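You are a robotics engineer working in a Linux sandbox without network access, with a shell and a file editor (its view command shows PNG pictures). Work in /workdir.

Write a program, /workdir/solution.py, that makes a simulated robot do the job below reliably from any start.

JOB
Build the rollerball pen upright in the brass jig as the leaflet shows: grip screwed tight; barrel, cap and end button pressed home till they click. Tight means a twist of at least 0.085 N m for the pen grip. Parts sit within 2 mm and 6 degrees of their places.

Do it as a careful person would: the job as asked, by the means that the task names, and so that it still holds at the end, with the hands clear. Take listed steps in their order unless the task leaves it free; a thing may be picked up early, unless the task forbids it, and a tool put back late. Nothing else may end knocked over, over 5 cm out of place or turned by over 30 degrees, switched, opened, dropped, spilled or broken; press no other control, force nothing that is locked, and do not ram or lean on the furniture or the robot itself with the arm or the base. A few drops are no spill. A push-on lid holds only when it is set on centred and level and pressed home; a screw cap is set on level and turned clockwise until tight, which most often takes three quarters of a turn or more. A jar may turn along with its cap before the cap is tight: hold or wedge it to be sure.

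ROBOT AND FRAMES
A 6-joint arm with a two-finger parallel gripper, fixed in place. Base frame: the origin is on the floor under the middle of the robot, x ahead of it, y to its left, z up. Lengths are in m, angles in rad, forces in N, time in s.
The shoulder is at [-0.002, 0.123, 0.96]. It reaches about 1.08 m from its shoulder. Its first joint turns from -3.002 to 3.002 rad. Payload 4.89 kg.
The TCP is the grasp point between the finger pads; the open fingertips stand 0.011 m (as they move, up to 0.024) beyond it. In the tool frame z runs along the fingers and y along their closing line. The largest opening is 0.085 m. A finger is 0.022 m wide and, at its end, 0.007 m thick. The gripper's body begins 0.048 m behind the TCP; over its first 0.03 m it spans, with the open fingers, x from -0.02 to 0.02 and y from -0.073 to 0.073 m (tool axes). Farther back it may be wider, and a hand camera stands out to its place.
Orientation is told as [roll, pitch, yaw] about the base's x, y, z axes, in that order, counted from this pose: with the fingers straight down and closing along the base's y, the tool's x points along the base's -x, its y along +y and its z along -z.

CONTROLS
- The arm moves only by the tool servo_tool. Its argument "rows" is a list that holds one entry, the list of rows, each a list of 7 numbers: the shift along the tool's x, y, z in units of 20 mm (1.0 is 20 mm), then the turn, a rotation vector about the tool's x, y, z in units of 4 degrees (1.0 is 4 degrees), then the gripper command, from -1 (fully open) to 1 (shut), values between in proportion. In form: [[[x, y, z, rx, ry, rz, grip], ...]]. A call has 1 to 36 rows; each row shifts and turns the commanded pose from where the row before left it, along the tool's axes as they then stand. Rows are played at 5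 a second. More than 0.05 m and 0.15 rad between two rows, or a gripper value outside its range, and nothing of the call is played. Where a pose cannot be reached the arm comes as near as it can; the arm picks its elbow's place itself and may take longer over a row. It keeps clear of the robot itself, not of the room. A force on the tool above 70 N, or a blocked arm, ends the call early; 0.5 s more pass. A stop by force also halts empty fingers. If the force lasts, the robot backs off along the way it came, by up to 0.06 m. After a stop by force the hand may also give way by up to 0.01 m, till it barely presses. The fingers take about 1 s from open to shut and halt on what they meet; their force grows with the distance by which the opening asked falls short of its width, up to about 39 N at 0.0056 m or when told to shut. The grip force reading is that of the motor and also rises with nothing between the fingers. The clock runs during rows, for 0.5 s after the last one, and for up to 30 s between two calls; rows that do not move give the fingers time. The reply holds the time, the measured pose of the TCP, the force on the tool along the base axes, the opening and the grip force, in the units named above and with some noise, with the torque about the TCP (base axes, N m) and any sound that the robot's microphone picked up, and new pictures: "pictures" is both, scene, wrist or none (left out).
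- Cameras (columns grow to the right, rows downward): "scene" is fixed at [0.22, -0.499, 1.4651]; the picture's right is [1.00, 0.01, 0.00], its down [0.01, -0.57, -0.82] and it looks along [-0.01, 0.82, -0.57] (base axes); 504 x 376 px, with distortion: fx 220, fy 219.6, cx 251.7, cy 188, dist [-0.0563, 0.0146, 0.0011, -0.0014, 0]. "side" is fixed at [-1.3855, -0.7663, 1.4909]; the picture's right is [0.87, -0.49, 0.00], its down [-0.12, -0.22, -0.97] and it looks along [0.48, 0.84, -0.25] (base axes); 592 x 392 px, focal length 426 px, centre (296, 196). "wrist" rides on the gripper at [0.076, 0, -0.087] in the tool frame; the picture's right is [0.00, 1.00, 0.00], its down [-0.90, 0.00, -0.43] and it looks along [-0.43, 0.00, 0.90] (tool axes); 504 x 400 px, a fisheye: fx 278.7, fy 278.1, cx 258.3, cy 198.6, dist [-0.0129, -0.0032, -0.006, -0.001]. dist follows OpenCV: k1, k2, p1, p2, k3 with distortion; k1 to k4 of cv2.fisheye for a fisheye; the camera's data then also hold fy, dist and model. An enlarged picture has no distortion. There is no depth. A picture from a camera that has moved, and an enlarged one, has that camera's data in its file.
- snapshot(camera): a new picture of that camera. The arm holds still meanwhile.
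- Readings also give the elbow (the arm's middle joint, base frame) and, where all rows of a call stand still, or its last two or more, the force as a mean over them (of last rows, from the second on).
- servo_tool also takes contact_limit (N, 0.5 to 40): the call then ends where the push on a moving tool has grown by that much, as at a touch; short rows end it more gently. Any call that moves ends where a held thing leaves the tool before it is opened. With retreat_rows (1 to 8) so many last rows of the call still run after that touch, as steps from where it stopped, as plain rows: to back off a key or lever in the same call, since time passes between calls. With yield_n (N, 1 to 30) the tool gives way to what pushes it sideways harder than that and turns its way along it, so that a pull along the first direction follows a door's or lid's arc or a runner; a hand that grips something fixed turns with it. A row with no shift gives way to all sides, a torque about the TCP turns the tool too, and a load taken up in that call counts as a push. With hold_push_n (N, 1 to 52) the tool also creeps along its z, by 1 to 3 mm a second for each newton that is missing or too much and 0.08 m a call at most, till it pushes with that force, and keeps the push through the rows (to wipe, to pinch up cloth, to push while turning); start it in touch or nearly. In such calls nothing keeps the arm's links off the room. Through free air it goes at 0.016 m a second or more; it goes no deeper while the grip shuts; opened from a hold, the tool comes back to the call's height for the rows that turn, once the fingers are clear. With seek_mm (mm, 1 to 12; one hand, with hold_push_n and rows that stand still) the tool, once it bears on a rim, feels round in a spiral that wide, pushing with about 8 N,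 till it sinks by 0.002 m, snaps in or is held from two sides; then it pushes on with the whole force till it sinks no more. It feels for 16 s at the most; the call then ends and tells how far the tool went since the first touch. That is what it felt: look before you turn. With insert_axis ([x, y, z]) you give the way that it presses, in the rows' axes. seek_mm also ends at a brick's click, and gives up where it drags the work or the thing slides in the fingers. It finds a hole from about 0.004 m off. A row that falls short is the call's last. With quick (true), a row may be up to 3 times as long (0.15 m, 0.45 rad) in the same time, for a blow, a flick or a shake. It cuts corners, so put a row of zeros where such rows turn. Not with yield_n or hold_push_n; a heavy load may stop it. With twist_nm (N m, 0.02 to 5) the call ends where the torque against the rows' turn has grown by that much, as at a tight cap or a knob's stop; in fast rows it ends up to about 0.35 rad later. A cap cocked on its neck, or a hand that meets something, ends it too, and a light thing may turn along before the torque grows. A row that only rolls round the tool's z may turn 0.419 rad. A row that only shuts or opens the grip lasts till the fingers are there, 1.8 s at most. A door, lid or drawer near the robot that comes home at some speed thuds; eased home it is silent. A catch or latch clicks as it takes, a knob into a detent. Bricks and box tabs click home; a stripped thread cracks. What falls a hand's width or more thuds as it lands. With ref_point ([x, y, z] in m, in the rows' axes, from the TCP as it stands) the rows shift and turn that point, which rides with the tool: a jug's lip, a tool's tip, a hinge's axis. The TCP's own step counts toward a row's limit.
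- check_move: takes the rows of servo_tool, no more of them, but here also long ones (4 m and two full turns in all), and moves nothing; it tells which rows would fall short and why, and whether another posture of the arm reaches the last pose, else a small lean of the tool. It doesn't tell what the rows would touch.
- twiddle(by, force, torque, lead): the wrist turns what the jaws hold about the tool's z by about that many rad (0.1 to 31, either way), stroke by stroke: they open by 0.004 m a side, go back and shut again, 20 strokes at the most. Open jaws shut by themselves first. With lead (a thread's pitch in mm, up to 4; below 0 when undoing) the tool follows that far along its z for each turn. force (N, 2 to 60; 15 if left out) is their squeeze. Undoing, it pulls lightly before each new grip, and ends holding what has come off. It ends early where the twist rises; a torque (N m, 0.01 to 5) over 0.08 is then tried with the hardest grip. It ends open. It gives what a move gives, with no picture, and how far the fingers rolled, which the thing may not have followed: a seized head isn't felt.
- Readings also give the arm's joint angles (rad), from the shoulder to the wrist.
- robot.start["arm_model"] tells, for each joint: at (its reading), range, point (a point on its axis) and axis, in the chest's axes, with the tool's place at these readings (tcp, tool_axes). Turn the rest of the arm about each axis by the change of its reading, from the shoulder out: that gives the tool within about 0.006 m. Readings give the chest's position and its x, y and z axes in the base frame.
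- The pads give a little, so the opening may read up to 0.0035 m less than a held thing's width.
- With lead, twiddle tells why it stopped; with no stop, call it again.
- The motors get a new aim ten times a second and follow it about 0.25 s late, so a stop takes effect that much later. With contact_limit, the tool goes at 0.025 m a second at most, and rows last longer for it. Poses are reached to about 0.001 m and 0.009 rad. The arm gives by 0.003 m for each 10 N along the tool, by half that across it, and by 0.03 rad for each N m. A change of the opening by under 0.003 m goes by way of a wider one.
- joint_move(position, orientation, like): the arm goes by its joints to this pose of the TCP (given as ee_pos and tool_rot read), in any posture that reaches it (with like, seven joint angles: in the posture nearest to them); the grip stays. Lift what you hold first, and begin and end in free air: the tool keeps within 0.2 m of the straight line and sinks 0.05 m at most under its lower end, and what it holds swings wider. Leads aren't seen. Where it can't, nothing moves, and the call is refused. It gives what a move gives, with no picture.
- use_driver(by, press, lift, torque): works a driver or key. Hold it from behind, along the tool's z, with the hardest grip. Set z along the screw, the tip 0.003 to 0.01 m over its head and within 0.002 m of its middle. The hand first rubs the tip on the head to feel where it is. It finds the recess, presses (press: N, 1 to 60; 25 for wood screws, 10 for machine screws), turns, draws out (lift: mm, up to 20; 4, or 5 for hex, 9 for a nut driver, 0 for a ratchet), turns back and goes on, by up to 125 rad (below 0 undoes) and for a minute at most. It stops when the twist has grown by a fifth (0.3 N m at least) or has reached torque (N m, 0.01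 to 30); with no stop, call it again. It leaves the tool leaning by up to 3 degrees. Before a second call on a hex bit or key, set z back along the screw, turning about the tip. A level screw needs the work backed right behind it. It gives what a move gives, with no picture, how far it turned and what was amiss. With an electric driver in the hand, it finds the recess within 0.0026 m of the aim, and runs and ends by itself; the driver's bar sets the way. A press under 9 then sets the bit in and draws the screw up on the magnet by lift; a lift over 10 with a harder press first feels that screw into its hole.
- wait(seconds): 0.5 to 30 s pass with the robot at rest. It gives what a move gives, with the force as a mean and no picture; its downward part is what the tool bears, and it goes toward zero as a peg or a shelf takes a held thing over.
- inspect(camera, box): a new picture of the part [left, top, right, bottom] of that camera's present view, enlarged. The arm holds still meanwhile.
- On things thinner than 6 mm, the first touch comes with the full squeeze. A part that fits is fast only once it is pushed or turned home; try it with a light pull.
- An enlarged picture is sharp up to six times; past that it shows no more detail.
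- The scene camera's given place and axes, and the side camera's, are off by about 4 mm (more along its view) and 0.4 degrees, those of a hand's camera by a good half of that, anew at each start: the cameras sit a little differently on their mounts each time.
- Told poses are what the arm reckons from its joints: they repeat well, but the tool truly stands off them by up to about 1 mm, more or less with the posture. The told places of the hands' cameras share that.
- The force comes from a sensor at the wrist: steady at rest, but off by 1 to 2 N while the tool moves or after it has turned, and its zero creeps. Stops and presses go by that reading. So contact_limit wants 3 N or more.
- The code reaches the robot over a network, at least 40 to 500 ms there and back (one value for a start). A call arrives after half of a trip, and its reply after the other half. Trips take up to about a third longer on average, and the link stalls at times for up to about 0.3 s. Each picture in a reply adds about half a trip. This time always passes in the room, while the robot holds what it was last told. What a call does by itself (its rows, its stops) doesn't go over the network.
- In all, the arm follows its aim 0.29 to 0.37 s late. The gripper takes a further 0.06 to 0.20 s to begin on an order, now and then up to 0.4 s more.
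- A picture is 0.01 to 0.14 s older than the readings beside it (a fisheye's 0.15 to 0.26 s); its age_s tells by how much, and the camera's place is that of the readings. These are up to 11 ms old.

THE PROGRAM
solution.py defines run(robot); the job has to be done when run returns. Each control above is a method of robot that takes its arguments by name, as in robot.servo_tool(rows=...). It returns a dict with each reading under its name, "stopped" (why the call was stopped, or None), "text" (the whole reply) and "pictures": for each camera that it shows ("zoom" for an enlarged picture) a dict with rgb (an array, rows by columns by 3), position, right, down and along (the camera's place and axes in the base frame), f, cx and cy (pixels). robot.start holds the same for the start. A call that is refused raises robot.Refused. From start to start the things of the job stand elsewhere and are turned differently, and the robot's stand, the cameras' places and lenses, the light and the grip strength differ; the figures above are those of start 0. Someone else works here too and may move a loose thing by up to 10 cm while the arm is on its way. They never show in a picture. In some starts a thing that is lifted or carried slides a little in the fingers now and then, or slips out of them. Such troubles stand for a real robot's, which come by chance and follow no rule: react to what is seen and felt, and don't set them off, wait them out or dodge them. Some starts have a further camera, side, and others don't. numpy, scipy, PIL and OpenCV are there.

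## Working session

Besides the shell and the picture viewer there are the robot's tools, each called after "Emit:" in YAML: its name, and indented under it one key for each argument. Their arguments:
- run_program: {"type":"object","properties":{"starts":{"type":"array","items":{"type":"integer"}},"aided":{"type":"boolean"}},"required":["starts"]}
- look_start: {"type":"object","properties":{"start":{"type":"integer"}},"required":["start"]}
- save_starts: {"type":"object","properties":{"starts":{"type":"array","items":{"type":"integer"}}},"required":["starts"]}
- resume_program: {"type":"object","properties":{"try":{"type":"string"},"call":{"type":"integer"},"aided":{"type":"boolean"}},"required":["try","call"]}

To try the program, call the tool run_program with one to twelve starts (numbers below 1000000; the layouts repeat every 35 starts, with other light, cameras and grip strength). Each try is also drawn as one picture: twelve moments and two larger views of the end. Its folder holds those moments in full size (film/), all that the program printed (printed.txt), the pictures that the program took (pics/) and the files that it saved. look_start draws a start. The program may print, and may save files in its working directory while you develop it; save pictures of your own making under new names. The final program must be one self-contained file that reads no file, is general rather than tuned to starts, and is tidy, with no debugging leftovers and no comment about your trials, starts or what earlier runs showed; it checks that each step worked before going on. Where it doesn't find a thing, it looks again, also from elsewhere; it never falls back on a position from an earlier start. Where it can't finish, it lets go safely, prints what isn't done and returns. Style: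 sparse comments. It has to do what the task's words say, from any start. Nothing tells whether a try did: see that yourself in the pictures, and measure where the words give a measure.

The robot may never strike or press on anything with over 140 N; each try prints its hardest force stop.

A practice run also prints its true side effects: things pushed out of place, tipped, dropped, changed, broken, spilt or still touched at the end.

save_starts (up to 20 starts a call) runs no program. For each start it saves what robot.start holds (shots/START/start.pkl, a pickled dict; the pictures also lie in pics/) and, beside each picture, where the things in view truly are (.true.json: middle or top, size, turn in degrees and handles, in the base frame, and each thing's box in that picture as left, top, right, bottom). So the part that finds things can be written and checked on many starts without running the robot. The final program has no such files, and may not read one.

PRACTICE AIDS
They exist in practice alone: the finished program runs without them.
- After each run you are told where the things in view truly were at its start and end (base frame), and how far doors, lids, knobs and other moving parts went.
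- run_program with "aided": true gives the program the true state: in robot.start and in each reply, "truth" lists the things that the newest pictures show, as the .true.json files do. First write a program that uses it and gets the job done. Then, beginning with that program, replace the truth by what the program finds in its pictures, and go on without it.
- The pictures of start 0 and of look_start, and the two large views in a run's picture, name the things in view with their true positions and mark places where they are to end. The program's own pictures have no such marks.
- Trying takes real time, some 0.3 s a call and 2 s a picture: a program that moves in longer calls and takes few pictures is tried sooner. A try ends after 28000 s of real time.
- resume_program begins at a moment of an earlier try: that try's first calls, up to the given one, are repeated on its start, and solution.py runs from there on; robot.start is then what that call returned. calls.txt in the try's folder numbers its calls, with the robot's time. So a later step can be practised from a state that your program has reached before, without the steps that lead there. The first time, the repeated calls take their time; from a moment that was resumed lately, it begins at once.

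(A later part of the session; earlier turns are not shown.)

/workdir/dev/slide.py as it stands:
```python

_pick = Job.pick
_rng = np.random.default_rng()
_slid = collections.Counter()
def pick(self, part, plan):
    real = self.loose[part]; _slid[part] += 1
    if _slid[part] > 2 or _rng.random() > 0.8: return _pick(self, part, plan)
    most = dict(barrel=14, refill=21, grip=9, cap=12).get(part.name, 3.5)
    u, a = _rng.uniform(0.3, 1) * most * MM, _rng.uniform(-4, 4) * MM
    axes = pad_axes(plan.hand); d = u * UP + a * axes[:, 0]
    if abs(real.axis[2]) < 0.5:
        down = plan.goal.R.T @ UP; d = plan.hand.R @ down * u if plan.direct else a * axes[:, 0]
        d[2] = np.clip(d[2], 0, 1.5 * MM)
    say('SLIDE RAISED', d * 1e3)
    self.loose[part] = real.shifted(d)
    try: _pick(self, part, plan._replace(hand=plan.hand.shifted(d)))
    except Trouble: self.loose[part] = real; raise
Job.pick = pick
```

Emit:
run_program:
  starts: [260,262,267,271,272,277]
  aided: true

```text
start 260: the program ran to its end; ended at 914 s after 390 calls; force stops 0; side effects: none; picture: runs/050_start260/film.png
truly, at the start (base frame, m): ink refill middle [0.784, 0.418, 0.967], turned -152.0 degrees; pocket clip middle [0.544, 0.176, 0.925], turned 27.0 degrees; pen barrel middle [0.89, 0.473, 0.955], turned -152.0 degrees; pen grip middle [0.457, 0.315, 0.915], turned 180.0 degrees; pen cap middle [0.639, 0.335, 0.94], turned -56.0 degrees; end button middle [0.465, 0.274, 0.907], turned -28.0 degrees; peg board middle [0.536, 0.206, 0.934], turned -137.0 degrees
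truly, at the end (base frame, m): trim ring middle [0.661, 0.321, 1.002], turned 175.0 degrees; pocket clip middle [0.661, 0.321, 1.035], turned -136.0 degrees; pen barrel middle [0.661, 0.322, 0.961], turned -139.0 degrees; pen cap middle [0.662, 0.322, 1.033], turned -8.0 degrees; end button middle [0.662, 0.322, 1.061], turned -32.0 degrees; peg board middle [0.536, 0.206, 0.934], turned -137.0 degrees; leaflet middle [0.79, 0.145, 1.033], turned -137.0 degrees; pen parts block middle [0.837, 0.445, 0.922], turned -152.0 degrees; top drawer middle [0.654, 0.336, 0.779], slid to 0.0 (shut 0.0, open 0.475)
truly, parts that move: top drawer slides from 0 (shut) to 475 (open) mm: 0 at the start, 0 to 0 on the way, 0 at the end; second drawer slides from 0 (shut) to 475 (open) mm: 0 at the start, 0 to 0 on the way, 0 at the end
refill: the fingers missed the refill

start 262: the program ran to its end; ended at 1128 s after 471 calls; force stops 0; side effects: none; picture: runs/050_start262/film.png
truly, at the start (base frame, m): ink refill middle [0.694, 0.429, 0.967], turned -134.0 degrees; pocket clip middle [0.423, 0.19, 0.925], turned 50.0 degrees; pen barrel middle [0.776, 0.516, 0.955], turned -134.0 degrees; pen grip middle [0.576, 0.412, 0.915], turned 137.0 degrees; pen cap middle [0.547, 0.353, 0.928], turned 121.0 degrees; end button middle [0.59, 0.457, 0.907], turned -77.0 degrees; peg board middle [0.439, 0.261, 0.934], turned -98.0 degrees
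truly, at the end (base frame, m): trim ring middle [0.625, 0.286, 1.002], turned -153.0 degrees; pocket clip middle [0.624, 0.286, 1.035], turned -137.0 degrees; pen barrel middle [0.626, 0.286, 0.961], turned -139.0 degrees; pen cap middle [0.625, 0.286, 1.033], turned 150.0 degrees; end button middle [0.625, 0.286, 1.061], turned -98.0 degrees; leaflet middle [0.774, 0.231, 1.033], turned -134.0 degrees; peg board middle [0.439, 0.261, 0.934], turned -98.0 degrees; pen parts block middle [0.735, 0.472, 0.922], turned -134.0 degrees; top drawer middle [0.619, 0.3, 0.779], slid to 0.0 (shut 0.0, open 0.475)
truly, parts that move: top drawer slides from 0 (shut) to 475 (open) mm: 0 at the start, 0 to 0 on the way, 0 at the end; second drawer slides from 0 (shut) to 475 (open) mm: 0 at the start, 0 to 0 on the way, 0 at the end
refill: the fingers missed the refill
refill: the fingers missed the refill
grip: a move ended early (stopped in row 14: the held thing left the tool; the commanded pose is now the measured one)

start 267: the program ran to its end; ended at 2790 s after 1228 calls; force stops 0; side effects: none; picture: runs/050_start267/film.png
truly, at the start (base frame, m): ink refill middle [0.677, 0.508, 0.967], turned -139.0 degrees; trim ring middle [0.722, 0.547, 0.94], turned -139.0 degrees; pocket clip middle [0.72, 0.215, 0.907], turned -21.0 degrees; pen barrel middle [0.767, 0.586, 0.955], turned -139.0 degrees; pen grip middle [0.673, 0.354, 0.915], turned 141.0 degrees; pen cap middle [0.872, 0.376, 0.928], turned 149.0 degrees; end button middle [0.737, 0.419, 0.907], turned 36.0 degrees
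truly, at the end (base frame, m): ink refill middle [0.664, 0.261, 0.923], turned -29.0 degrees; trim ring middle [0.65, 0.242, 0.929], turned 51.0 degrees; pocket clip middle [0.72, 0.215, 0.907], turned -21.0 degrees; pen barrel middle [0.673, 0.274, 0.919], turned -29.0 degrees; pen grip middle [0.64, 0.228, 0.934], turned -160.0 degrees; pen cap middle [0.872, 0.376, 0.928], turned 149.0 degrees; end button middle [0.729, 0.453, 0.907], turned 42.0 degrees; peg board middle [0.583, 0.208, 0.934], turned -147.0 degrees; leaflet middle [0.888, 0.171, 1.033], turned -129.0 degrees; pen parts block middle [0.722, 0.546, 0.922], turned -139.0 degrees; top drawer middle [0.76, 0.371, 0.779], slid to 0.0 (shut 0.0, open 0.475)
truly, parts that move: top drawer slides from 0 (shut) to 475 (open) mm: 0 at the start, 0 to 0 on the way, 0 at the end; second drawer slides from 0 (shut) to 475 (open) mm: 0 at the start, 0 to 0 on the way, 0 at the end; third drawer slides from 0 (shut) to 475 (open) mm: 0 at the start, 0 to 0 on the way, 0 at the end
trim ring: the fingers missed the trim ring
grip: the grip does not go in
grip: the grip does not go in
grip: the grip does not go in
grip: the grip does not go in
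grip: a move ended early (stopped in row 13: the held thing left the tool; the commanded pose is now the measured one)
grip: not found: grip
grip: not found: grip
grip: not found: grip
Stopped: the grip could not be mounted. Not done: grip, cap, clip, end button

start 271: the program ran to its end; ended at 172 s after 94 calls; force stops 0; side effects: none; picture: runs/050_start271/film.png
truly, at the start (base frame, m): ink refill middle [0.659, 0.425, 0.967], turned -170.0 degrees; pen barrel middle [0.777, 0.445, 0.955], turned -170.0 degrees; pen grip middle [0.678, 0.217, 0.915], turned -107.0 degrees; pen cap middle [0.485, 0.028, 0.909], turned 22.0 degrees; end button middle [0.392, 0.207, 0.907], turned 52.0 degrees
truly, at the end (base frame, m): ink refill middle [0.659, 0.425, 0.967], turned -170.0 degrees; pocket clip middle [0.517, 0.177, 0.925], turned 72.0 degrees; pen barrel middle [0.777, 0.445, 0.955], turned -170.0 degrees; pen grip middle [0.678, 0.217, 0.915], turned -107.0 degrees; pen cap middle [0.485, 0.028, 0.909], turned 22.0 degrees; end button middle [0.392, 0.207, 0.907], turned 52.0 degrees
survey: a move ended early (out of reach)
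survey: a move ended early (out of reach)
survey: a move ended early (out of reach)
Stopped: the bench could not be surveyed. Not done: barrel, refill, trim ring, grip, cap, clip, end button

start 272: the program ran to its end; ended at 1175 s after 465 calls; force stops 0; side effects: none; picture: runs/050_start272/film.png
truly, at the start (base frame, m): ink refill middle [0.621, 0.463, 0.967], turned -133.0 degrees; trim ring middle [0.662, 0.507, 0.94], turned -133.0 degrees; pocket clip middle [0.446, 0.174, 0.926], turned -113.0 degrees; pen barrel middle [0.703, 0.551, 0.955], turned -133.0 degrees; pen grip middle [0.466, 0.143, 0.915], turned 65.0 degrees; pen cap middle [0.728, 0.392, 0.909], turned 118.0 degrees; end button middle [0.421, 0.276, 0.925], turned -83.0 degrees; peg board middle [0.463, 0.245, 0.934], turned -131.0 degrees; pen parts block middle [0.662, 0.507, 0.922], turned -133.0 degrees; leaflet middle [0.767, 0.202, 1.033], turned -136.0 degrees
truly, at the end (base frame, m): trim ring middle [0.661, 0.321, 1.002], turned 152.0 degrees; pocket clip middle [0.66, 0.32, 1.035], turned -135.0 degrees; pen barrel middle [0.661, 0.321, 0.961], turned -138.0 degrees; pen cap middle [0.661, 0.321, 1.033], turned 76.0 degrees; end button middle [0.66, 0.321, 1.061], turned -76.0 degrees; leaflet middle [0.767, 0.202, 1.033], turned -136.0 degrees; peg board middle [0.463, 0.245, 0.934], turned -131.0 degrees; pen parts block middle [0.662, 0.507, 0.922], turned -133.0 degrees; top drawer middle [0.654, 0.336, 0.779], slid to 0.0 (shut 0.0, open 0.475)
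truly, parts that move: top drawer slides from 0 (shut) to 475 (open) mm: 0 at the start, 0 to 0 on the way, 0 at the end; second drawer slides from 0 (shut) to 475 (open) mm: 0 at the start, 0 to 0 on the way, 0 at the end; third drawer slides from 0 (shut) to 475 (open) mm: 0 at the start, 0 to 0 on the way, 0 at the end
trim ring: a move ended early (stopped in row 11: the held thing left the tool; the commanded pose is now the measured one)

start 277: the program ran to its end; ended at 969 s after 462 calls; force stops 0; side effects: none; picture: runs/050_start277/film.png
truly, at the start (base frame, m): ink refill middle [0.684, 0.401, 0.967], turned -110.0 degrees; pocket clip middle [0.604, 0.146, 0.926], turned -102.0 degrees; pen barrel middle [0.726, 0.513, 0.955], turned -110.0 degrees; pen grip middle [0.745, 0.297, 0.915], turned 129.0 degrees; pen cap middle [0.621, 0.308, 0.909], turned -140.0 degrees; end button middle [0.611, 0.352, 0.907], turned -82.0 degrees
truly, at the end (base frame, m): trim ring middle [0.661, 0.251, 1.002], turned -148.0 degrees; pocket clip middle [0.661, 0.251, 1.035], turned -134.0 degrees; pen barrel middle [0.661, 0.251, 0.961], turned -139.0 degrees; pen cap middle [0.661, 0.251, 1.033], turned 23.0 degrees; end button middle [0.662, 0.251, 1.061], turned -86.0 degrees; peg board middle [0.531, 0.133, 0.934], turned -152.0 degrees; leaflet middle [0.809, 0.063, 1.033], turned -136.0 degrees; pen parts block middle [0.706, 0.456, 0.922], turned -110.0 degrees; top drawer middle [0.654, 0.265, 0.779], slid to 0.0 (shut 0.0, open 0.475)
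truly, parts that move: top drawer slides from 0 (shut) to 475 (open) mm: 0 at the start, 0 to 0 on the way, 0 at the end; second drawer slides from 0 (shut) to 475 (open) mm: 0 at the start, 0 to 0 on the way, 0 at the end; third drawer slides from 0 (shut) to 475 (open) mm: 0 at the start, 0 to 0 on the way, 0 at the end
refill: the fingers missed the refill
trim ring: the fingers missed the trim ring
```

```bash
cd /workdir; cut -c1-330 runs/050_start271/say.txt | head -40
```

```text
[46 85s v24]   MOVE RAISED a move ended early (out of reach) goal [-263.9  300.1 1449.5] lean 20 roll -21 easy True miss [225.4  35.4  -0.4] 26 q [ 76.6 -14.5   0.   56.7  54.   80.6 -33.8] t: 84.8
[46 85s v24]  find_jig RAISED Trouble('a move ended early (out of reach)')
[46 85s v24] survey RAISED Trouble('a move ended early (out of reach)')
[70 130s v36]   MOVE RAISED a move ended early (out of reach) goal [-251.   313.4 1449.5] lean 20 roll -21 easy True miss [186.9  20.1  -0.8] 45 q [ 87.  -11.2   0.   53.5  53.5  88.2  -3.1] t: 129.5
[70 130s v36]  find_jig RAISED Trouble('a move ended early (out of reach)')
[70 130s v36] survey RAISED Trouble('a move ended early (out of reach)')
[94 172s v48]   MOVE RAISED a move ended early (out of reach) goal [-273.2  289.7 1449.5] lean 20 roll -21 easy True miss [222.7  38.6   0.5] 56 q [ 85.8 -11.6   0.   53.4  52.7  89.9   1.8] t: 172.0
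[94 172s v48]  find_jig RAISED Trouble('a move ended early (out of reach)')
[94 172s v48] survey RAISED Trouble('a move ended early (out of reach)')
[94 172s v48] end cpu 41
```

```bash
cd /workdir && awk '/== trim ring/{s=1} s' runs/050_start267/say.txt | grep -v "descend [0-9.]* 3.5 met" | head -95 | cut -c1-175
```

```text
[138 306s v50] == trim ring
[138 306s v50]  plan direct 0.68 lean 0 -> 0 open 24.4
[141 312s v51]   fit approach q 0.86 moved [0.4 0.3 0. ] turn [ 0.1 -0.2  0. ] err [ 1.2 -0.3 -0.7] tilt 0/0
[141 312s v51]  SLIDE RAISED [0.4 0.3 3.5]
[145 324s v51]  pick RAISED Trouble('the fingers missed the trim ring')
[148 329s v51]  empty_hand
[153 338s v53]   examine trim ring [723.2 546.7 937.3] -> ['trim ring']
[153 338s v53]   search_everywhere
[153 338s v53]  find_again trim ring err [ 1.2 -0.6 -0.6] tilt 1/0
[153 338s v53]  plan direct 0.59 lean 0 -> -1 open 24.4
[156 347s v54]   fit approach q 0.84 moved [ 0.1 -0.6  0. ] turn [-0.2 -0.3  0. ] err [ 1.3 -1.2 -0.6] tilt 1/0
[156 347s v54]  SLIDE RAISED [ 0.1 -0.1  2.4]
[161 356s v54]  picked w 17.7 miss [ 0.6 -0.1 -0.2]
[164 362s v55]   fit fit_grasp q 0.76 moved [-1.6 -1.  -0.8] turn [-0.1  0.2 -0. ] err [ 0.9 -0.4  1.4] tilt 1/2
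[164 362s v55]   fit fit_grasp q 0.8 moved [-0.8 -0.6 -2.3] turn [ 0.5 -0.6 -0. ] err [ 1.7 -0.  -0.1] tilt 1/2
[164 362s v55]   fit fit_grasp q 0.79 moved [ 0.1  0.  -0.2] turn [ 0.3 -0.2  0. ] err [ 1.8 -0.  -0.3] tilt 1/2
[165 362s v56]   pen off [-0.2 -0.2]
[167 369s v56]    descend 50.0 3.5 free foot [  0.2  -0.1 112.8] F [-0.2, 0.2, 0.4]
[171 377s v56]     descend 7.8 3.5 free foot [ -0.1   0.1 105.4] F [0.0, -0.4, 0.1]
[171 377s v56]  feel_in True
[172 380s v56]     descend 8.2 4.5 met foot [ -0.5   0.2 101.9] F [0.1, 0.0, 0.6]
[179 393s v58]    fit see_on_pen q 0.79 moved [ 0.1 -0.2  1.1] turn [-0.6  0.7  0. ] err [ 1.3 -0.1  0.3] tilt 1/0
[179 393s v58]  on pen 1.1 yaw 0.0
[179 393s v58] == grip
[179 393s v58]  plan direct 0.65 lean 0 -> 0 open 20.7
[182 398s v59]   fit approach q 0.33 moved [0.1 0.3 0. ] turn [-0.2  0.  -0. ] err [ 1.  -0.4 -0.7] tilt 0/0
[182 398s v59]  SLIDE RAISED [0.1 0.1 6. ]
[187 409s v59]  picked w 13.6 miss [-0.4 -0.   0.1]
[190 415s v60]   fit fit_grasp q 0.37 moved [-2.2 -1.1 -1. ] turn [ 0.2 -0.8 -0. ] err [-1.3 -0.8  4.4] tilt 1/0
[190 415s v60]   fit fit_grasp q 0.53 moved [-0.4 -0.8 -4.1] turn [0.1 0.2 0. ] err [ 0.6 -0.5  1.3] tilt 0/0
[190 415s v60]   fit fit_grasp q 0.54 moved [ 0.2  0.  -0.4] turn [-0.1  0.1  0. ] err [ 0.8 -0.4  0.9] tilt 0/0
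[191 415s v61]   pen off [-0.3 -0.1]
[194 424s v61]    descend 50.6 3.5 free foot [ -0.7  -0.3 114.5] F [-0.7, -0.1, 1.7]
[242 503s v61]  feel_in False
[246 509s v62]   fit fit_grasp q 0.46 moved [1.8 0.9 0.5] turn [-0.2  0.5  0. ] err [ 0.3 -0.4  0.3] tilt 0/0
[246 509s v62]   fit fit_grasp q 0.53 moved [1.7 0.9 0.7] turn [-0.3  0.5 -0. ] err [ 0.2 -0.4  0.5] tilt 0/0
[246 509s v62]   fit fit_grasp q 0.53 moved [ 0.1  0.  -0.1] turn [-0.  0. -0.] err [ 0.3 -0.4  0.4] tilt 0/0
[247 509s v63]   pen off [0.1 0.4]
[252 522s v63]    descend 49.9 3.5 free foot [ -0.4   0.2 114.6] F [-0.3, 0.1, -0.3]
[264 543s v63]  feel_in True
[265 545s v63]     descend 8.7 4.5 met foot [  0.2   0.4 109.8] F [-0.1, -0.1, 0.7]
[265 545s v63]  push_home RAISED short
[269 551s v64]   fit fit_grasp q 0.52 moved [-0.4 -0.8 -0.2] turn [-0.1  0.2  0. ] err [ 0.7 -1.   1. ] tilt 0/0
[269 551s v64]   fit fit_grasp q 0.53 moved [-0.2 -0.8 -0.6] turn [-0.2  0.4  0. ] err [ 0.9 -1.   0.6] tilt 0/0
[269 551s v64]   fit fit_grasp q 0.54 moved [ 0. -0. -0.] turn [-0.1  0.   0. ] err [ 0.9 -1.   0.6] tilt 0/0
[270 551s v65]   pen off [-0.3 -0.2]
[272 559s v65]    descend 50.4 3.5 free foot [ -1.1  -0.  113.9] F [0.0, -0.2, 0.1]
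[320 640s v65]  feel_in False
[326 657s v65]   put_down
[328 660s v65]  empty_hand
[333 669s v67]   examine grip [632.1 253.  917.3] -> ['grip']
[333 669s v67]   search_everywhere
[333 669s v67]  find_again grip err [ 1.5 -0.2 -0.5] tilt 0/0
[333 669s v67]  plan direct 0.99 lean 0 -> 0 open 21.7
[336 676s v68]   fit approach q 0.4 moved [ 0.1 -0.  -0. ] turn [-0.1  0.2  0. ] err [ 1.6 -0.2 -0.8] tilt 0/0
[336 676s v68]  SLIDE RAISED [1.5 0.4 3.9]
[339 683s v68]  picked w 13.6 miss [ 0.1 -0.1 -0.3]
[343 690s v69]   fit fit_grasp q 0.13 moved [-0.1 -0.6 -0.1] turn [-0.  -0.2 -0. ] err [2.2 0.2 2.8] tilt 0/0
[343 690s v69]   fit fit_grasp q 0.61 moved [-1.9 -1.7 -2.9] turn [0.4 0.1 0. ] err [ 0.4 -0.9 -0. ] tilt 0/0
[343 690s v69]   fit fit_grasp q 0.61 moved [ 0. -0. -0.] turn [0. 0. 0.] err [ 0.4 -0.9 -0. ] tilt 0/0
[344 690s v70]   pen off [-0.5 -0.2]
[349 703s v70]    descend 49.8 3.5 free foot [ -0.6  -0.7 114.8] F [-0.2, 0.0, 0.0]
[394 779s v70]  feel_in False
[397 783s v71]   fit fit_grasp q 0.61 moved [0.2 0.2 0.2] turn [-0.2  0.4  0. ] err [ 0.5 -0.1  0.1] tilt 1/1
[397 783s v71]   fit fit_grasp q 0.61 moved [0.  0.2 0.4] turn [-0.2  0.4  0. ] err [ 0.3 -0.2  0.4] tilt 1/1
[397 783s v71]   fit fit_grasp q 0.61 moved [-0. -0.  0.] turn [0. 0. 0.] err [ 0.3 -0.2  0.4] tilt 1/1
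[398 783s v72]   pen off [ 0.3 -0.6]
[403 796s v72]    descend 50.1 3.5 free foot [  0.5  -1.5 113.1] F [0.1, 0.0, 0.2]
[432 845s v72]  feel_in True
[433 847s v72]     descend 7.0 4.5 met foot [  0.7  -1.  108.1] F [-0.1, 0.3, 0.4]
[440 859s v74]    fit see_on_pen q 0.41 moved [ 0.6 -0.8  5.6] turn [0.1 0.5 0. ] err [ 0.8 -0.6 -0.2] tilt 1/1
[440 859s v74]  on pen 5.6 yaw 0.0
[443 865s v75]    pen off [ 0.2 -0.5]
[447 915s v75]      twiddle 12.008 [0.7677, 0.3579, 1.0326] [0.49, -0.17, -0.03]
[448 969s v75]      * twiddle  the twist at the wrist rose to the torque asked for [1.6, 0.9, 0.1]
[448 969s v75]      twiddle 7.103 [0.7673, 0.3583, 1.0317] [-0.25, 0.14, 0.0]
[449 976s v75]      twiddle 0.803 [0.7675, 0.3584, 1.0317] [-0.17, 0.09, -0.02]
[450 984s v75]      twiddle 0.803 [0.7681, 0.3581, 1.0318] [-0.05, 0.03, 0.03]
[452 988s v75]  screw
[456 995s v77]    fit see_on_pen q 0.43 moved [-0.3 -0.2  2.6] turn [-0.1 -0.1 -0. ] err [ 0.9  0.  -0.2] tilt 0/0
[456 995s v77]  on pen 2.6 yaw -0.0
[456 995s v77]  plan direct 1.0 lean 0 -> 0 open 21.7
[459 1001s v78]   fit approach q 0.3 moved [-0.4 -0.1 -0. ] turn [ 0.   0.1 -0. ] err [ 0.8  0.1 -0.2] tilt 0/0
[463 1010s v78]  picked w 13.6 miss [0.1 0.4 0.2]
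[464 1013s v78]  !! MOVED ink refill [0.767, 0.358, 0.979] [0.766, 0.358, 1.033] 0 0 last seen 463
[464 1013s v78]  !! MOVED trim ring [0.767, 0.358, 1.004] [0.766, 0.357, 1.058] 0 0 last seen 463
[464 1013s v78]  !! MOVED pen barrel [0.767, 0.357, 0.963] [0.766, 0.357, 1.017] 0 0 last seen 463
[464 1013s v78]     * servo_tool heard: pop None [0.1, -0.1, -0.4]
[465 1015s v78]  !! MOVED ink refill [0.766, 0.358, 1.033] [0.801, 0.367, 1.01] 0 0 last seen 464
[465 1015s v78]  !! MOVED trim ring [0.766, 0.357, 1.058] [0.802, 0.367, 1.035] 0 0 last seen 464
[465 1015s v78]  !! MOVED pen barrel [0.766, 0.357, 1.017] [0.802, 0.366, 0.994] 0 0 last seen 464
[466 1015s v79]   fit fit_grasp q 0.07 moved [ 0.4 -0.5  0.1] turn [-0.1 -0.1  0. ] err [ 1.1 -0.1 10.3] tilt 0/0
[466 1015s v79]   fit fit_grasp q 0.41 moved [  0.2  -0.7 -10.5] turn [0.1 0.2 0. ] err [ 0.9 -0.2 -0.2] tilt 0/0
[466 1015s v79]   fit fit_grasp q 0.49 moved [-0.1 -0.1  0.2] turn [-0.1 -0.1  0. ] err [ 0.8 -0.3 -0. ] tilt 0/0
[467 1015s v80]   pen off [0. 0.]
```

```bash
cd /workdir; wc -l src/*.py; ls runs | tail -20
```

```text
    88 src/a_geometry.py
   152 src/b_shapes.py
   147 src/c_models.py
   267 src/d_vision.py
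   209 src/e_finding.py
   205 src/f_arm.py
   298 src/g_bench.py
   214 src/h_grasps.py
   417 src/i_job.py
  1997 total
046_start251
046_start252
046_start253
046_start254
047_start255
047_start256
047_start258
047_start259
047_start261
047_start283
047_start287
047_start289
048_start259
049_start259
050_start260
050_start262
050_start267
050_start271
050_start272
050_start277
```

```bash
cd /workdir; cat src/g_bench.py
```

```text
# ---------------------------------------------------------------- surveying the bench

TALLEST, SURE = 0.14, 0.2
HEADINGS = np.radians(np.arange(0, 360, 15))
VIEWING_TURNS = np.array([hand_turn(heading, lean) for heading in HEADINGS
                          for lean in (-0.55, -0.25, 0, 0.25, 0.5, 0.75)])
ZONES = [(-0.24, 0.02), (-0.12, 0.15), (0, 0), (0.12, 0.15), (0.24, 0.02)]
OUTER_ZONES = [(0.42, 0.0), (0.32, 0.2), (0, 0.26), (-0.32, 0.2), (-0.38, -0.08)]


class Bench:
    """The robot and what it knows of the things before it."""

    def __init__(self, robot):
        self.robot, self.arm = robot, Arm(robot)
        picture = robot.start["pictures"].get("wrist") or robot.snapshot(camera="wrist")["pictures"]["wrist"]
        self.eye = Eye(picture, self.arm.pose)
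        self.fixtures, self.loose, self.built, self.missed = {}, {}, {}, []
        self.jig = self.held = self.grasp = None

    def things(self, *without):
        parts = {**self.loose, **self.built}
        return [*self.fixtures.items(), *((part.shape, pose) for part, pose in parts.items() if part not in without)]

    def room(self, *without):
        return Room(self.things(*without), self.jig.p[2], self.jig.p)

    def airspace(self):
        """While a part is not accounted for, it may stand anywhere."""
        known = {*self.loose, *self.built, self.held}.issuperset(PARTS)
        return Room(self.things(), self.jig.p[2] + (0 if known else TALLEST), self.jig.p)

    def clear_heights(self, room, p, R):
        """For each hand pose: the least height at which the hand and what it holds have room."""
        lack = room.lack(p, R, max(self.arm.opening, self.arm.asked), ROOMY)
        if self.held:
            lack = np.maximum(lack, room.sunk(self.grasp(self.held.rough.skin[:, :3]), p, R, ROOMY) + SLIDE)
        return p[:, 2] + lack + 12 * MM

    def travel(self, goal):
        """Goes over all things to the goal, or to the lowest roomy pose above it."""
        arm, room = self.arm, self.airspace()
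        p, R = stack([arm.aim, *line(arm.aim, goal, 8 * MM, 0.035)])
        least = self.clear_heights(room, p, R)
        first, last = least[0], max(least[-1], goal.p[2])
        for _ in range(2):
            low = np.maximum(p[:, 2], ndimage.maximum_filter1d(least, 5))
            p[:, 2] = np.minimum(np.maximum.accumulate(low), np.maximum.accumulate(low[::-1])[::-1])
            least = self.clear_heights(room, within_reach(p, R), R)
        if p[:, 2].max() > max(arm.aim.p[2], goal.p[2]) + 0.4:
            raise Trouble("the way is blocked")
        if first > arm.aim.p[2] + 4 * MM:
            arm.move(Pose(p[0], R[0]), step=8 * MM)
        stops = [*range(0, len(p) - 1, 3), len(p) - 1]
        arm.move(*(Pose(p[i], R[i]) for i in stops), step=0.025 if self.held else 0.035)
        if last < p[-1, 2] - 4 * MM:
            arm.move(*line(Pose(p[-1], goal.R), Pose([*goal.p[:2], last], goal.R), 0.012, 1), step=0.02)

    def zoom(self, box):
        picture = self.robot.inspect(camera="wrist", box=[float(edge) for edge in box])["pictures"]["zoom"]
        return View(picture, self.arm.pose, self.arm.opening, self.eye)

    def look(self, point, radius):
        return self.zoom(self.eye.box(self.arm.pose, point, radius))

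    def look_anew(self, point, radius, distance, seen, target=None, tilt=0.45, gaze=0.2, front=(0, 0, 0)):
        """A view of the point from a new direction: best from its front, at this tilt and this angle to the fingers."""
        R = np.tile(VIEWING_TURNS, (2, 1, 1))
        farther = np.repeat([1, 1.35], len(VIEWING_TURNS))
        sights = R @ [-np.sin(gaze), 0, np.cos(gaze)]
        p = point - distance * farther[:, None] * sights - R @ self.eye.mount.p
        easy, _, roll, _ = posture(p, R)
        easy &= self.airspace().lack(p, R, self.arm.opening, 30 * MM) < -15 * MM
        rays = point - sights[:, None] * np.arange(0.012, 0.15, 0.004)[:, None]
        hidden = np.any(self.room(target).heights(rays, 4 * MM) > rays[..., 2], 1)
        apart = [np.arccos((sights @ unit(point - view.camera.p)).clip(-1, 1)) for view in seen]
        winding = np.abs(roll - posture(self.arm.pose.p, self.arm.pose.R)[2])
        cost = (1.2 * np.abs(np.arccos(-sights[:, 2].clip(-1, 1)) - tilt) - np.min([0.85 + 0 * roll, *apart], 0)
                + farther + 0.5 * hidden + sights @ front + 0.05 * winding + 0.03 * np.abs(roll))
        for best in np.flatnonzero(easy)[cost[easy].argsort()][:3]:
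            with contextlib.suppress(Trouble):
                self.travel(Pose(p[best], R[best]))
                return [self.look(point, radius)]
        return []

    def look_twice(self, point, radius, distance, target=None, tilt=0.45):
        views = self.look_anew(point, radius, distance, [], target, tilt)
        return views + self.look_anew(point, radius, distance, views, target, tilt)

    def perch(self, azimuth, towards=None):
        """Takes the camera to a place high over the table's near end."""
        place = SHOULDER + 0.34 * level(azimuth) + 0.545 * UP
        R = hand_turn(azimuth if towards is None else bearing(towards - place), 0.35)
        self.arm.move(Pose(place - R @ self.eye.mount.p, R))

    def confirm_jig(self, azimuth, wide, ray):
        """Looks at a likely spot from two places; tells whether the jig and its leaflet are there."""
        spot = wide[0].camera.p + 0.75 * ray
        self.perch(azimuth, spot)
        views = [self.look(spot, 0.11)]
        self.eye.balance(views)
        for view in wide:
            view.classify()
        jig, quality = fit_jig(views, guess_jig(views[0], ray))
        if quality < 0.08:
            return False
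        self.perch(azimuth + np.copysign(0.45, wrap(bearing(jig.p - SHOULDER) - azimuth)), jig.p)
        views.append(self.look(jig.p, 0.11))
        jig, quality = fit_jig(views, jig)
        leaflet, leaflet_quality = fit_leaflet([*wide, *views, self.look(jig.p, 0.33)], jig)
        self.place_fixtures(jig, leaflet)
        return quality > 0.16 and leaflet_quality > 0.25

    def find_jig(self):
        """Looks down from high up, first straight ahead and then to the sides; gives the wide pictures."""
        arm, (u, _), side = self.arm, self.eye.centre, 0.46 * self.eye.size[0]
        arm.rise(max(0.0, SHOULDER[2] + 0.37 - arm.pose.p[2]), 0.035)
        for azimuth in bearing(arm.pose.p - SHOULDER) + np.array([0, -0.5, 0.5, -1.1, 1.1]):
            self.perch(azimuth)
            wide = [self.zoom([left, 0, left + side, side]) for left in (u - side + 8, u - 8)]
            for _, ray in sorted(jig_hints(wide[0]) + jig_hints(wide[1]), key=lambda hint: -hint[0])[:4]:
                with contextlib.suppress(Trouble):
                    if self.confirm_jig(azimuth, wide, ray):
                        return wide
        raise Trouble("the jig was not found")

    def place_fixtures(self, jig, leaflet):
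        """The jig's x is taken to the right of someone who reads the leaflet."""
        self.jig = upright(jig.p, leaflet.yaw + wrap(jig.yaw - leaflet.yaw, np.pi))
        leaflet = upright([*leaflet.p[:2], jig.p[2]], leaflet.yaw)
        self.fixtures.update({JIG: self.jig, LEAFLET: leaflet, WALL: leaflet})

    def calibrate(self):
        """Measures the jig, and with it the error of the camera's mount, from several sides."""
        views = self.look_twice(self.jig.p + 0.03 * UP, 0.08, 0.32)
        jig, _ = refine(JIG, self.jig, views, [0.03] * 3 + [0, 0, 0.1], reach=0.012)
        for distance, tilt, gaze in ((0.28, 0.0, 0.55), (0.33, 0.9, 0.15), (0.33, 0.55, 0.55), (0.33, 0.9, 0.4)):
            views += self.look_anew(jig.p + 0.025 * UP, 0.065, distance, views, tilt=tilt, gaze=gaze)
        self.eye.balance(views)
        for reach in (4 * MM, 1.5 * MM):
            jig, support = refine(JIG, jig, views, [0.03] * 3 + [0, 0, 0.1], reach=reach, calibrate=True)
        if support < 0.35:
            raise Trouble("the jig could not be measured")
        self.place_fixtures(jig, self.fixtures[LEAFLET])
        return views

    def scan(self, zones):
        return [view for x, y in zones for view in self.look_twice(self.jig([x, -y, 0.02]), 0.16, 0.45)]

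    def floors(self, spot, part):
        """The heights of the table and of the slabs on which a part at this spot may rest."""
        slabs = [(self.fixtures[shape], shape.slab.corners.max(0)) for shape in SLABS]
        past = [(np.max(np.abs(pose.local(spot))[:2] - size[:2]), size[2]) for pose, size in slabs]
        heights = [top for by, top in past if by < max(15 * MM, part.length / 2)] + [0.0] * int(min(past)[0] > -15 * MM)
        return self.jig.p[2] + np.array(heights)

    def hints(self, part, views, maps, middle, half):
        """Where in a square about the middle the part may be: strength, spot and whether that is a slot."""
        grid = Grid(middle, half, 1.5 * MM)
        ground = grid.relief([(shape.slab, self.fixtures[shape]) for shape in SLABS], self.jig.p[2])
        slots = [slot for slot in self.fixtures[BLOCK](part.slots) if np.abs(slot - middle)[:2].max() < half]
        return [(1.0, slot, True) for slot in slots] + [
            (strength / (1 + (np.linalg.norm(spot - self.jig.p) / 0.36) ** 6), spot, False)
            for strength, spot in part_hints(part, views, maps, grid, ground)]

    def identify(self, part, views, middle, half=0.03):
        """The best fit of the part in a square about the middle, and its quality."""
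        others = self.things(part)
        maps = [view.unexplained(others) for view in views]
        fits = [(None, 0.0)]
        for _, spot, slotted in self.hints(part, views, maps, middle, half)[:3]:
            floors, rests = (spot[2:], part.rests[:1]) if slotted else (self.floors(spot, part), part.rests)
            fits.append(fit_part(part, views, maps, others, spot, floors, rests))
            if fits[-1][1] > 1.5 * SURE:
                break
        return max(fits, key=lambda fit: fit[1])

    def missing(self):
        return [part for part in PARTS if part not in {*self.loose, *self.built, self.held}]

    def examine(self, part, spot, slotted, sure=SURE):
        """Looks closely at a spot and notes the missing parts there that could be taken for this one."""
        middle, radius = spot + (part.middle if slotted else 0.008 * UP), max(0.04, 0.7 * part.length)
        views = self.look_twice(middle, radius, 0.26, tilt=0.6)
        alike = [other for other in self.missing() if {*other.colours} & {*part.colours} or len(other.slots) > 1]
        while alike and views:
            fits = {other: self.identify(other, views, spot) for other in alike}
            alike = sorted((other for other in alike if fits[other][1] > sure), key=lambda other: fits[other][1])
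            if alike:
                best = alike.pop()
                pose = fits[best][0]
                if np.linalg.norm((pose(best.rough.skin[:, :3]) - spot)[:, :2], axis=1).min() < 12 * MM:
                    self.loose[best] = pose

    def follow_hints(self, views, middle, half, sure=SURE):
        """Examines the likeliest spots in the views till no part is missing."""
        tried = []
        for _ in range(3 + 2 * len(self.missing()) if views else 0):
            maps = [view.unexplained(self.things()) for view in views] if self.missing() else []
            hints = [(strength, part, spot, slotted) for part in self.missing()
                     for strength, spot, slotted in self.hints(part, views, maps, middle, half)
                     if all(np.linalg.norm((spot - old)[:2]) > 12 * MM for old in tried)]
            if not hints:
                break
            _, part, spot, slotted = max(hints, key=lambda hint: hint[0])
            tried.append(spot)
            self.examine(part, spot, slotted, sure)

    def search_everywhere(self):
        between = np.add(ZONES + OUTER_ZONES, (0.06, -0.04))
        for zones, sure in ((ZONES, SURE), (OUTER_ZONES, SURE), (between, 0.6 * SURE)):
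            if self.missing():
                self.follow_hints(self.scan(zones), self.jig.p, 0.55, sure)
        if self.missing():
            raise Trouble("not found: " + ", ".join(part.name for part in self.missing()))

    def follow_slab(self, shape):
        """Sees whether the peg board or the parts block has been moved, and with it what stands on it."""
        old, others = self.fixtures[shape], [thing for thing in self.things() if thing[0] is not shape]
        views = self.look_twice(old.p, 0.22, 0.45)
        new, _ = fit_slab(shape, views, old.p, 0.25, others)
        if new:
            new = upright(new.p, old.yaw + wrap(new.yaw - old.yaw, np.pi))
            was, now = (refine(shape, pose, views, [2 * MM, 2 * MM, 0, 0, 0, 0.02], others)[1] for pose in (old, new))
            if now > max(1.2 * was, 0.35):
                self.fixtures[shape] = new
                self.loose.update({part: new @ old.inverse() @ pose for part, pose in self.loose.items()
                                   if np.all(np.abs(old.local(pose.p))[:2] < shape.slab.corners.max(0)[:2])})

    def find_again(self, part, near):
        """Looks for a part that may have moved: where it was, round about, and then everywhere."""
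        self.loose.pop(part, None)
        self.built.pop(part, None)
        slotted = any(np.linalg.norm(slot - near) < 6 * MM for slot in self.fixtures[BLOCK](part.slots))
        self.examine(part, near, slotted)
        if self.missing():
            self.follow_slab(BOARD)
            self.follow_slab(BLOCK)
            self.follow_hints(self.look_twice(near, 0.15, 0.4), near, 0.16)
        self.search_everywhere()

    def fingers_down(self, point, opening, headings=HEADINGS):
        """The roomiest upright hand pose with the fingertips at the point."""
        R = np.array([hand_turn(heading) for heading in headings])
        p = np.tile(point + tip_length(opening) * UP, (len(R), 1))
        easy, _, roll, _ = posture(p, R)
        room = self.room(*self.built)
        cost = sum(room.lack(p, R, opening, margin).clip(min=-4 * MM) for margin in (3 * MM, 12 * MM))
        best = np.argmin(cost / MM + np.abs(roll) + 1000 * ~easy)
        return Pose(p[best], R[best])

    def press_on(self, hand, force):
        """Presses with shut fingertips on what they meet at this pose; gives the height at which they rest."""
        arm = self.arm
        self.travel(hand)
        arm.grip(0.0)
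        arm.centre(np.zeros(3), hand.p)
        beyond = 5 * MM + 2 * force * GIVE
        if not arm.descend(arm.pose.p[2] - hand.p[2] + beyond, force, beyond + 4 * MM, (0.4 + 0.02 * force) * MM):
            raise Trouble("the fingertips met nothing")
        return arm.pose.p[2] - tip_length(0.0)

    def calibrate_closely(self, views):
        """Feels the jig's true height and measures the camera's mount again at working distance."""
        top = self.jig.p + BARREL.mouth * UP
        rise = self.press_on(self.fingers_down(top, 0.0), 3) - top[2]
        if abs(rise) > 6 * MM:
            raise Trouble("the jig's top is not where it was seen")
        self.arm.rise(0.02)
        self.arm.grip(0.03)
        close = []
        for _ in range(3):
            close += self.look_anew(top, 0.03, 0.165, close, tilt=0.42, gaze=0.42)
        jig = self.jig.shifted(rise * UP)
        for reach in (3 * MM, 1 * MM):
            jig, _ = refine(JIG, jig, views + 2 * close, [0.01, 0.01, 0, 0, 0, 0.05], self.things()[1:], reach,
                            calibrate=True)
        for poses in (self.fixtures, self.loose):
            poses.update({thing: pose.shifted(jig.p - self.jig.p) for thing, pose in poses.items()})
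        self.place_fixtures(jig, self.fixtures[LEAFLET])

    def survey(self):
        self.fixtures, self.loose, self.eye.error = {}, {}, np.zeros(6)
        self.find_jig()
        jig_views = self.calibrate()
        views = self.scan(ZONES)
        leaflet, _ = refine(LEAFLET, self.fixtures[LEAFLET], views, [0.03, 0.03, 0, 0, 0, 0.1], reach=0.015)
        self.place_fixtures(self.jig, leaflet)
        for shape, stock in ((BOARD, ()), (BLOCK, (BARREL, RING))):
            pose, quality = fit_slab(shape, views, self.jig.p, 0.45, self.things(), stock)
            if quality < 0.02:
                raise Trouble("the parts block or the peg board was not found")
            self.fixtures[shape] = pose
        self.follow_hints(views, self.jig.p, 0.42)
        self.search_everywhere()
        self.calibrate_closely(jig_views)
```

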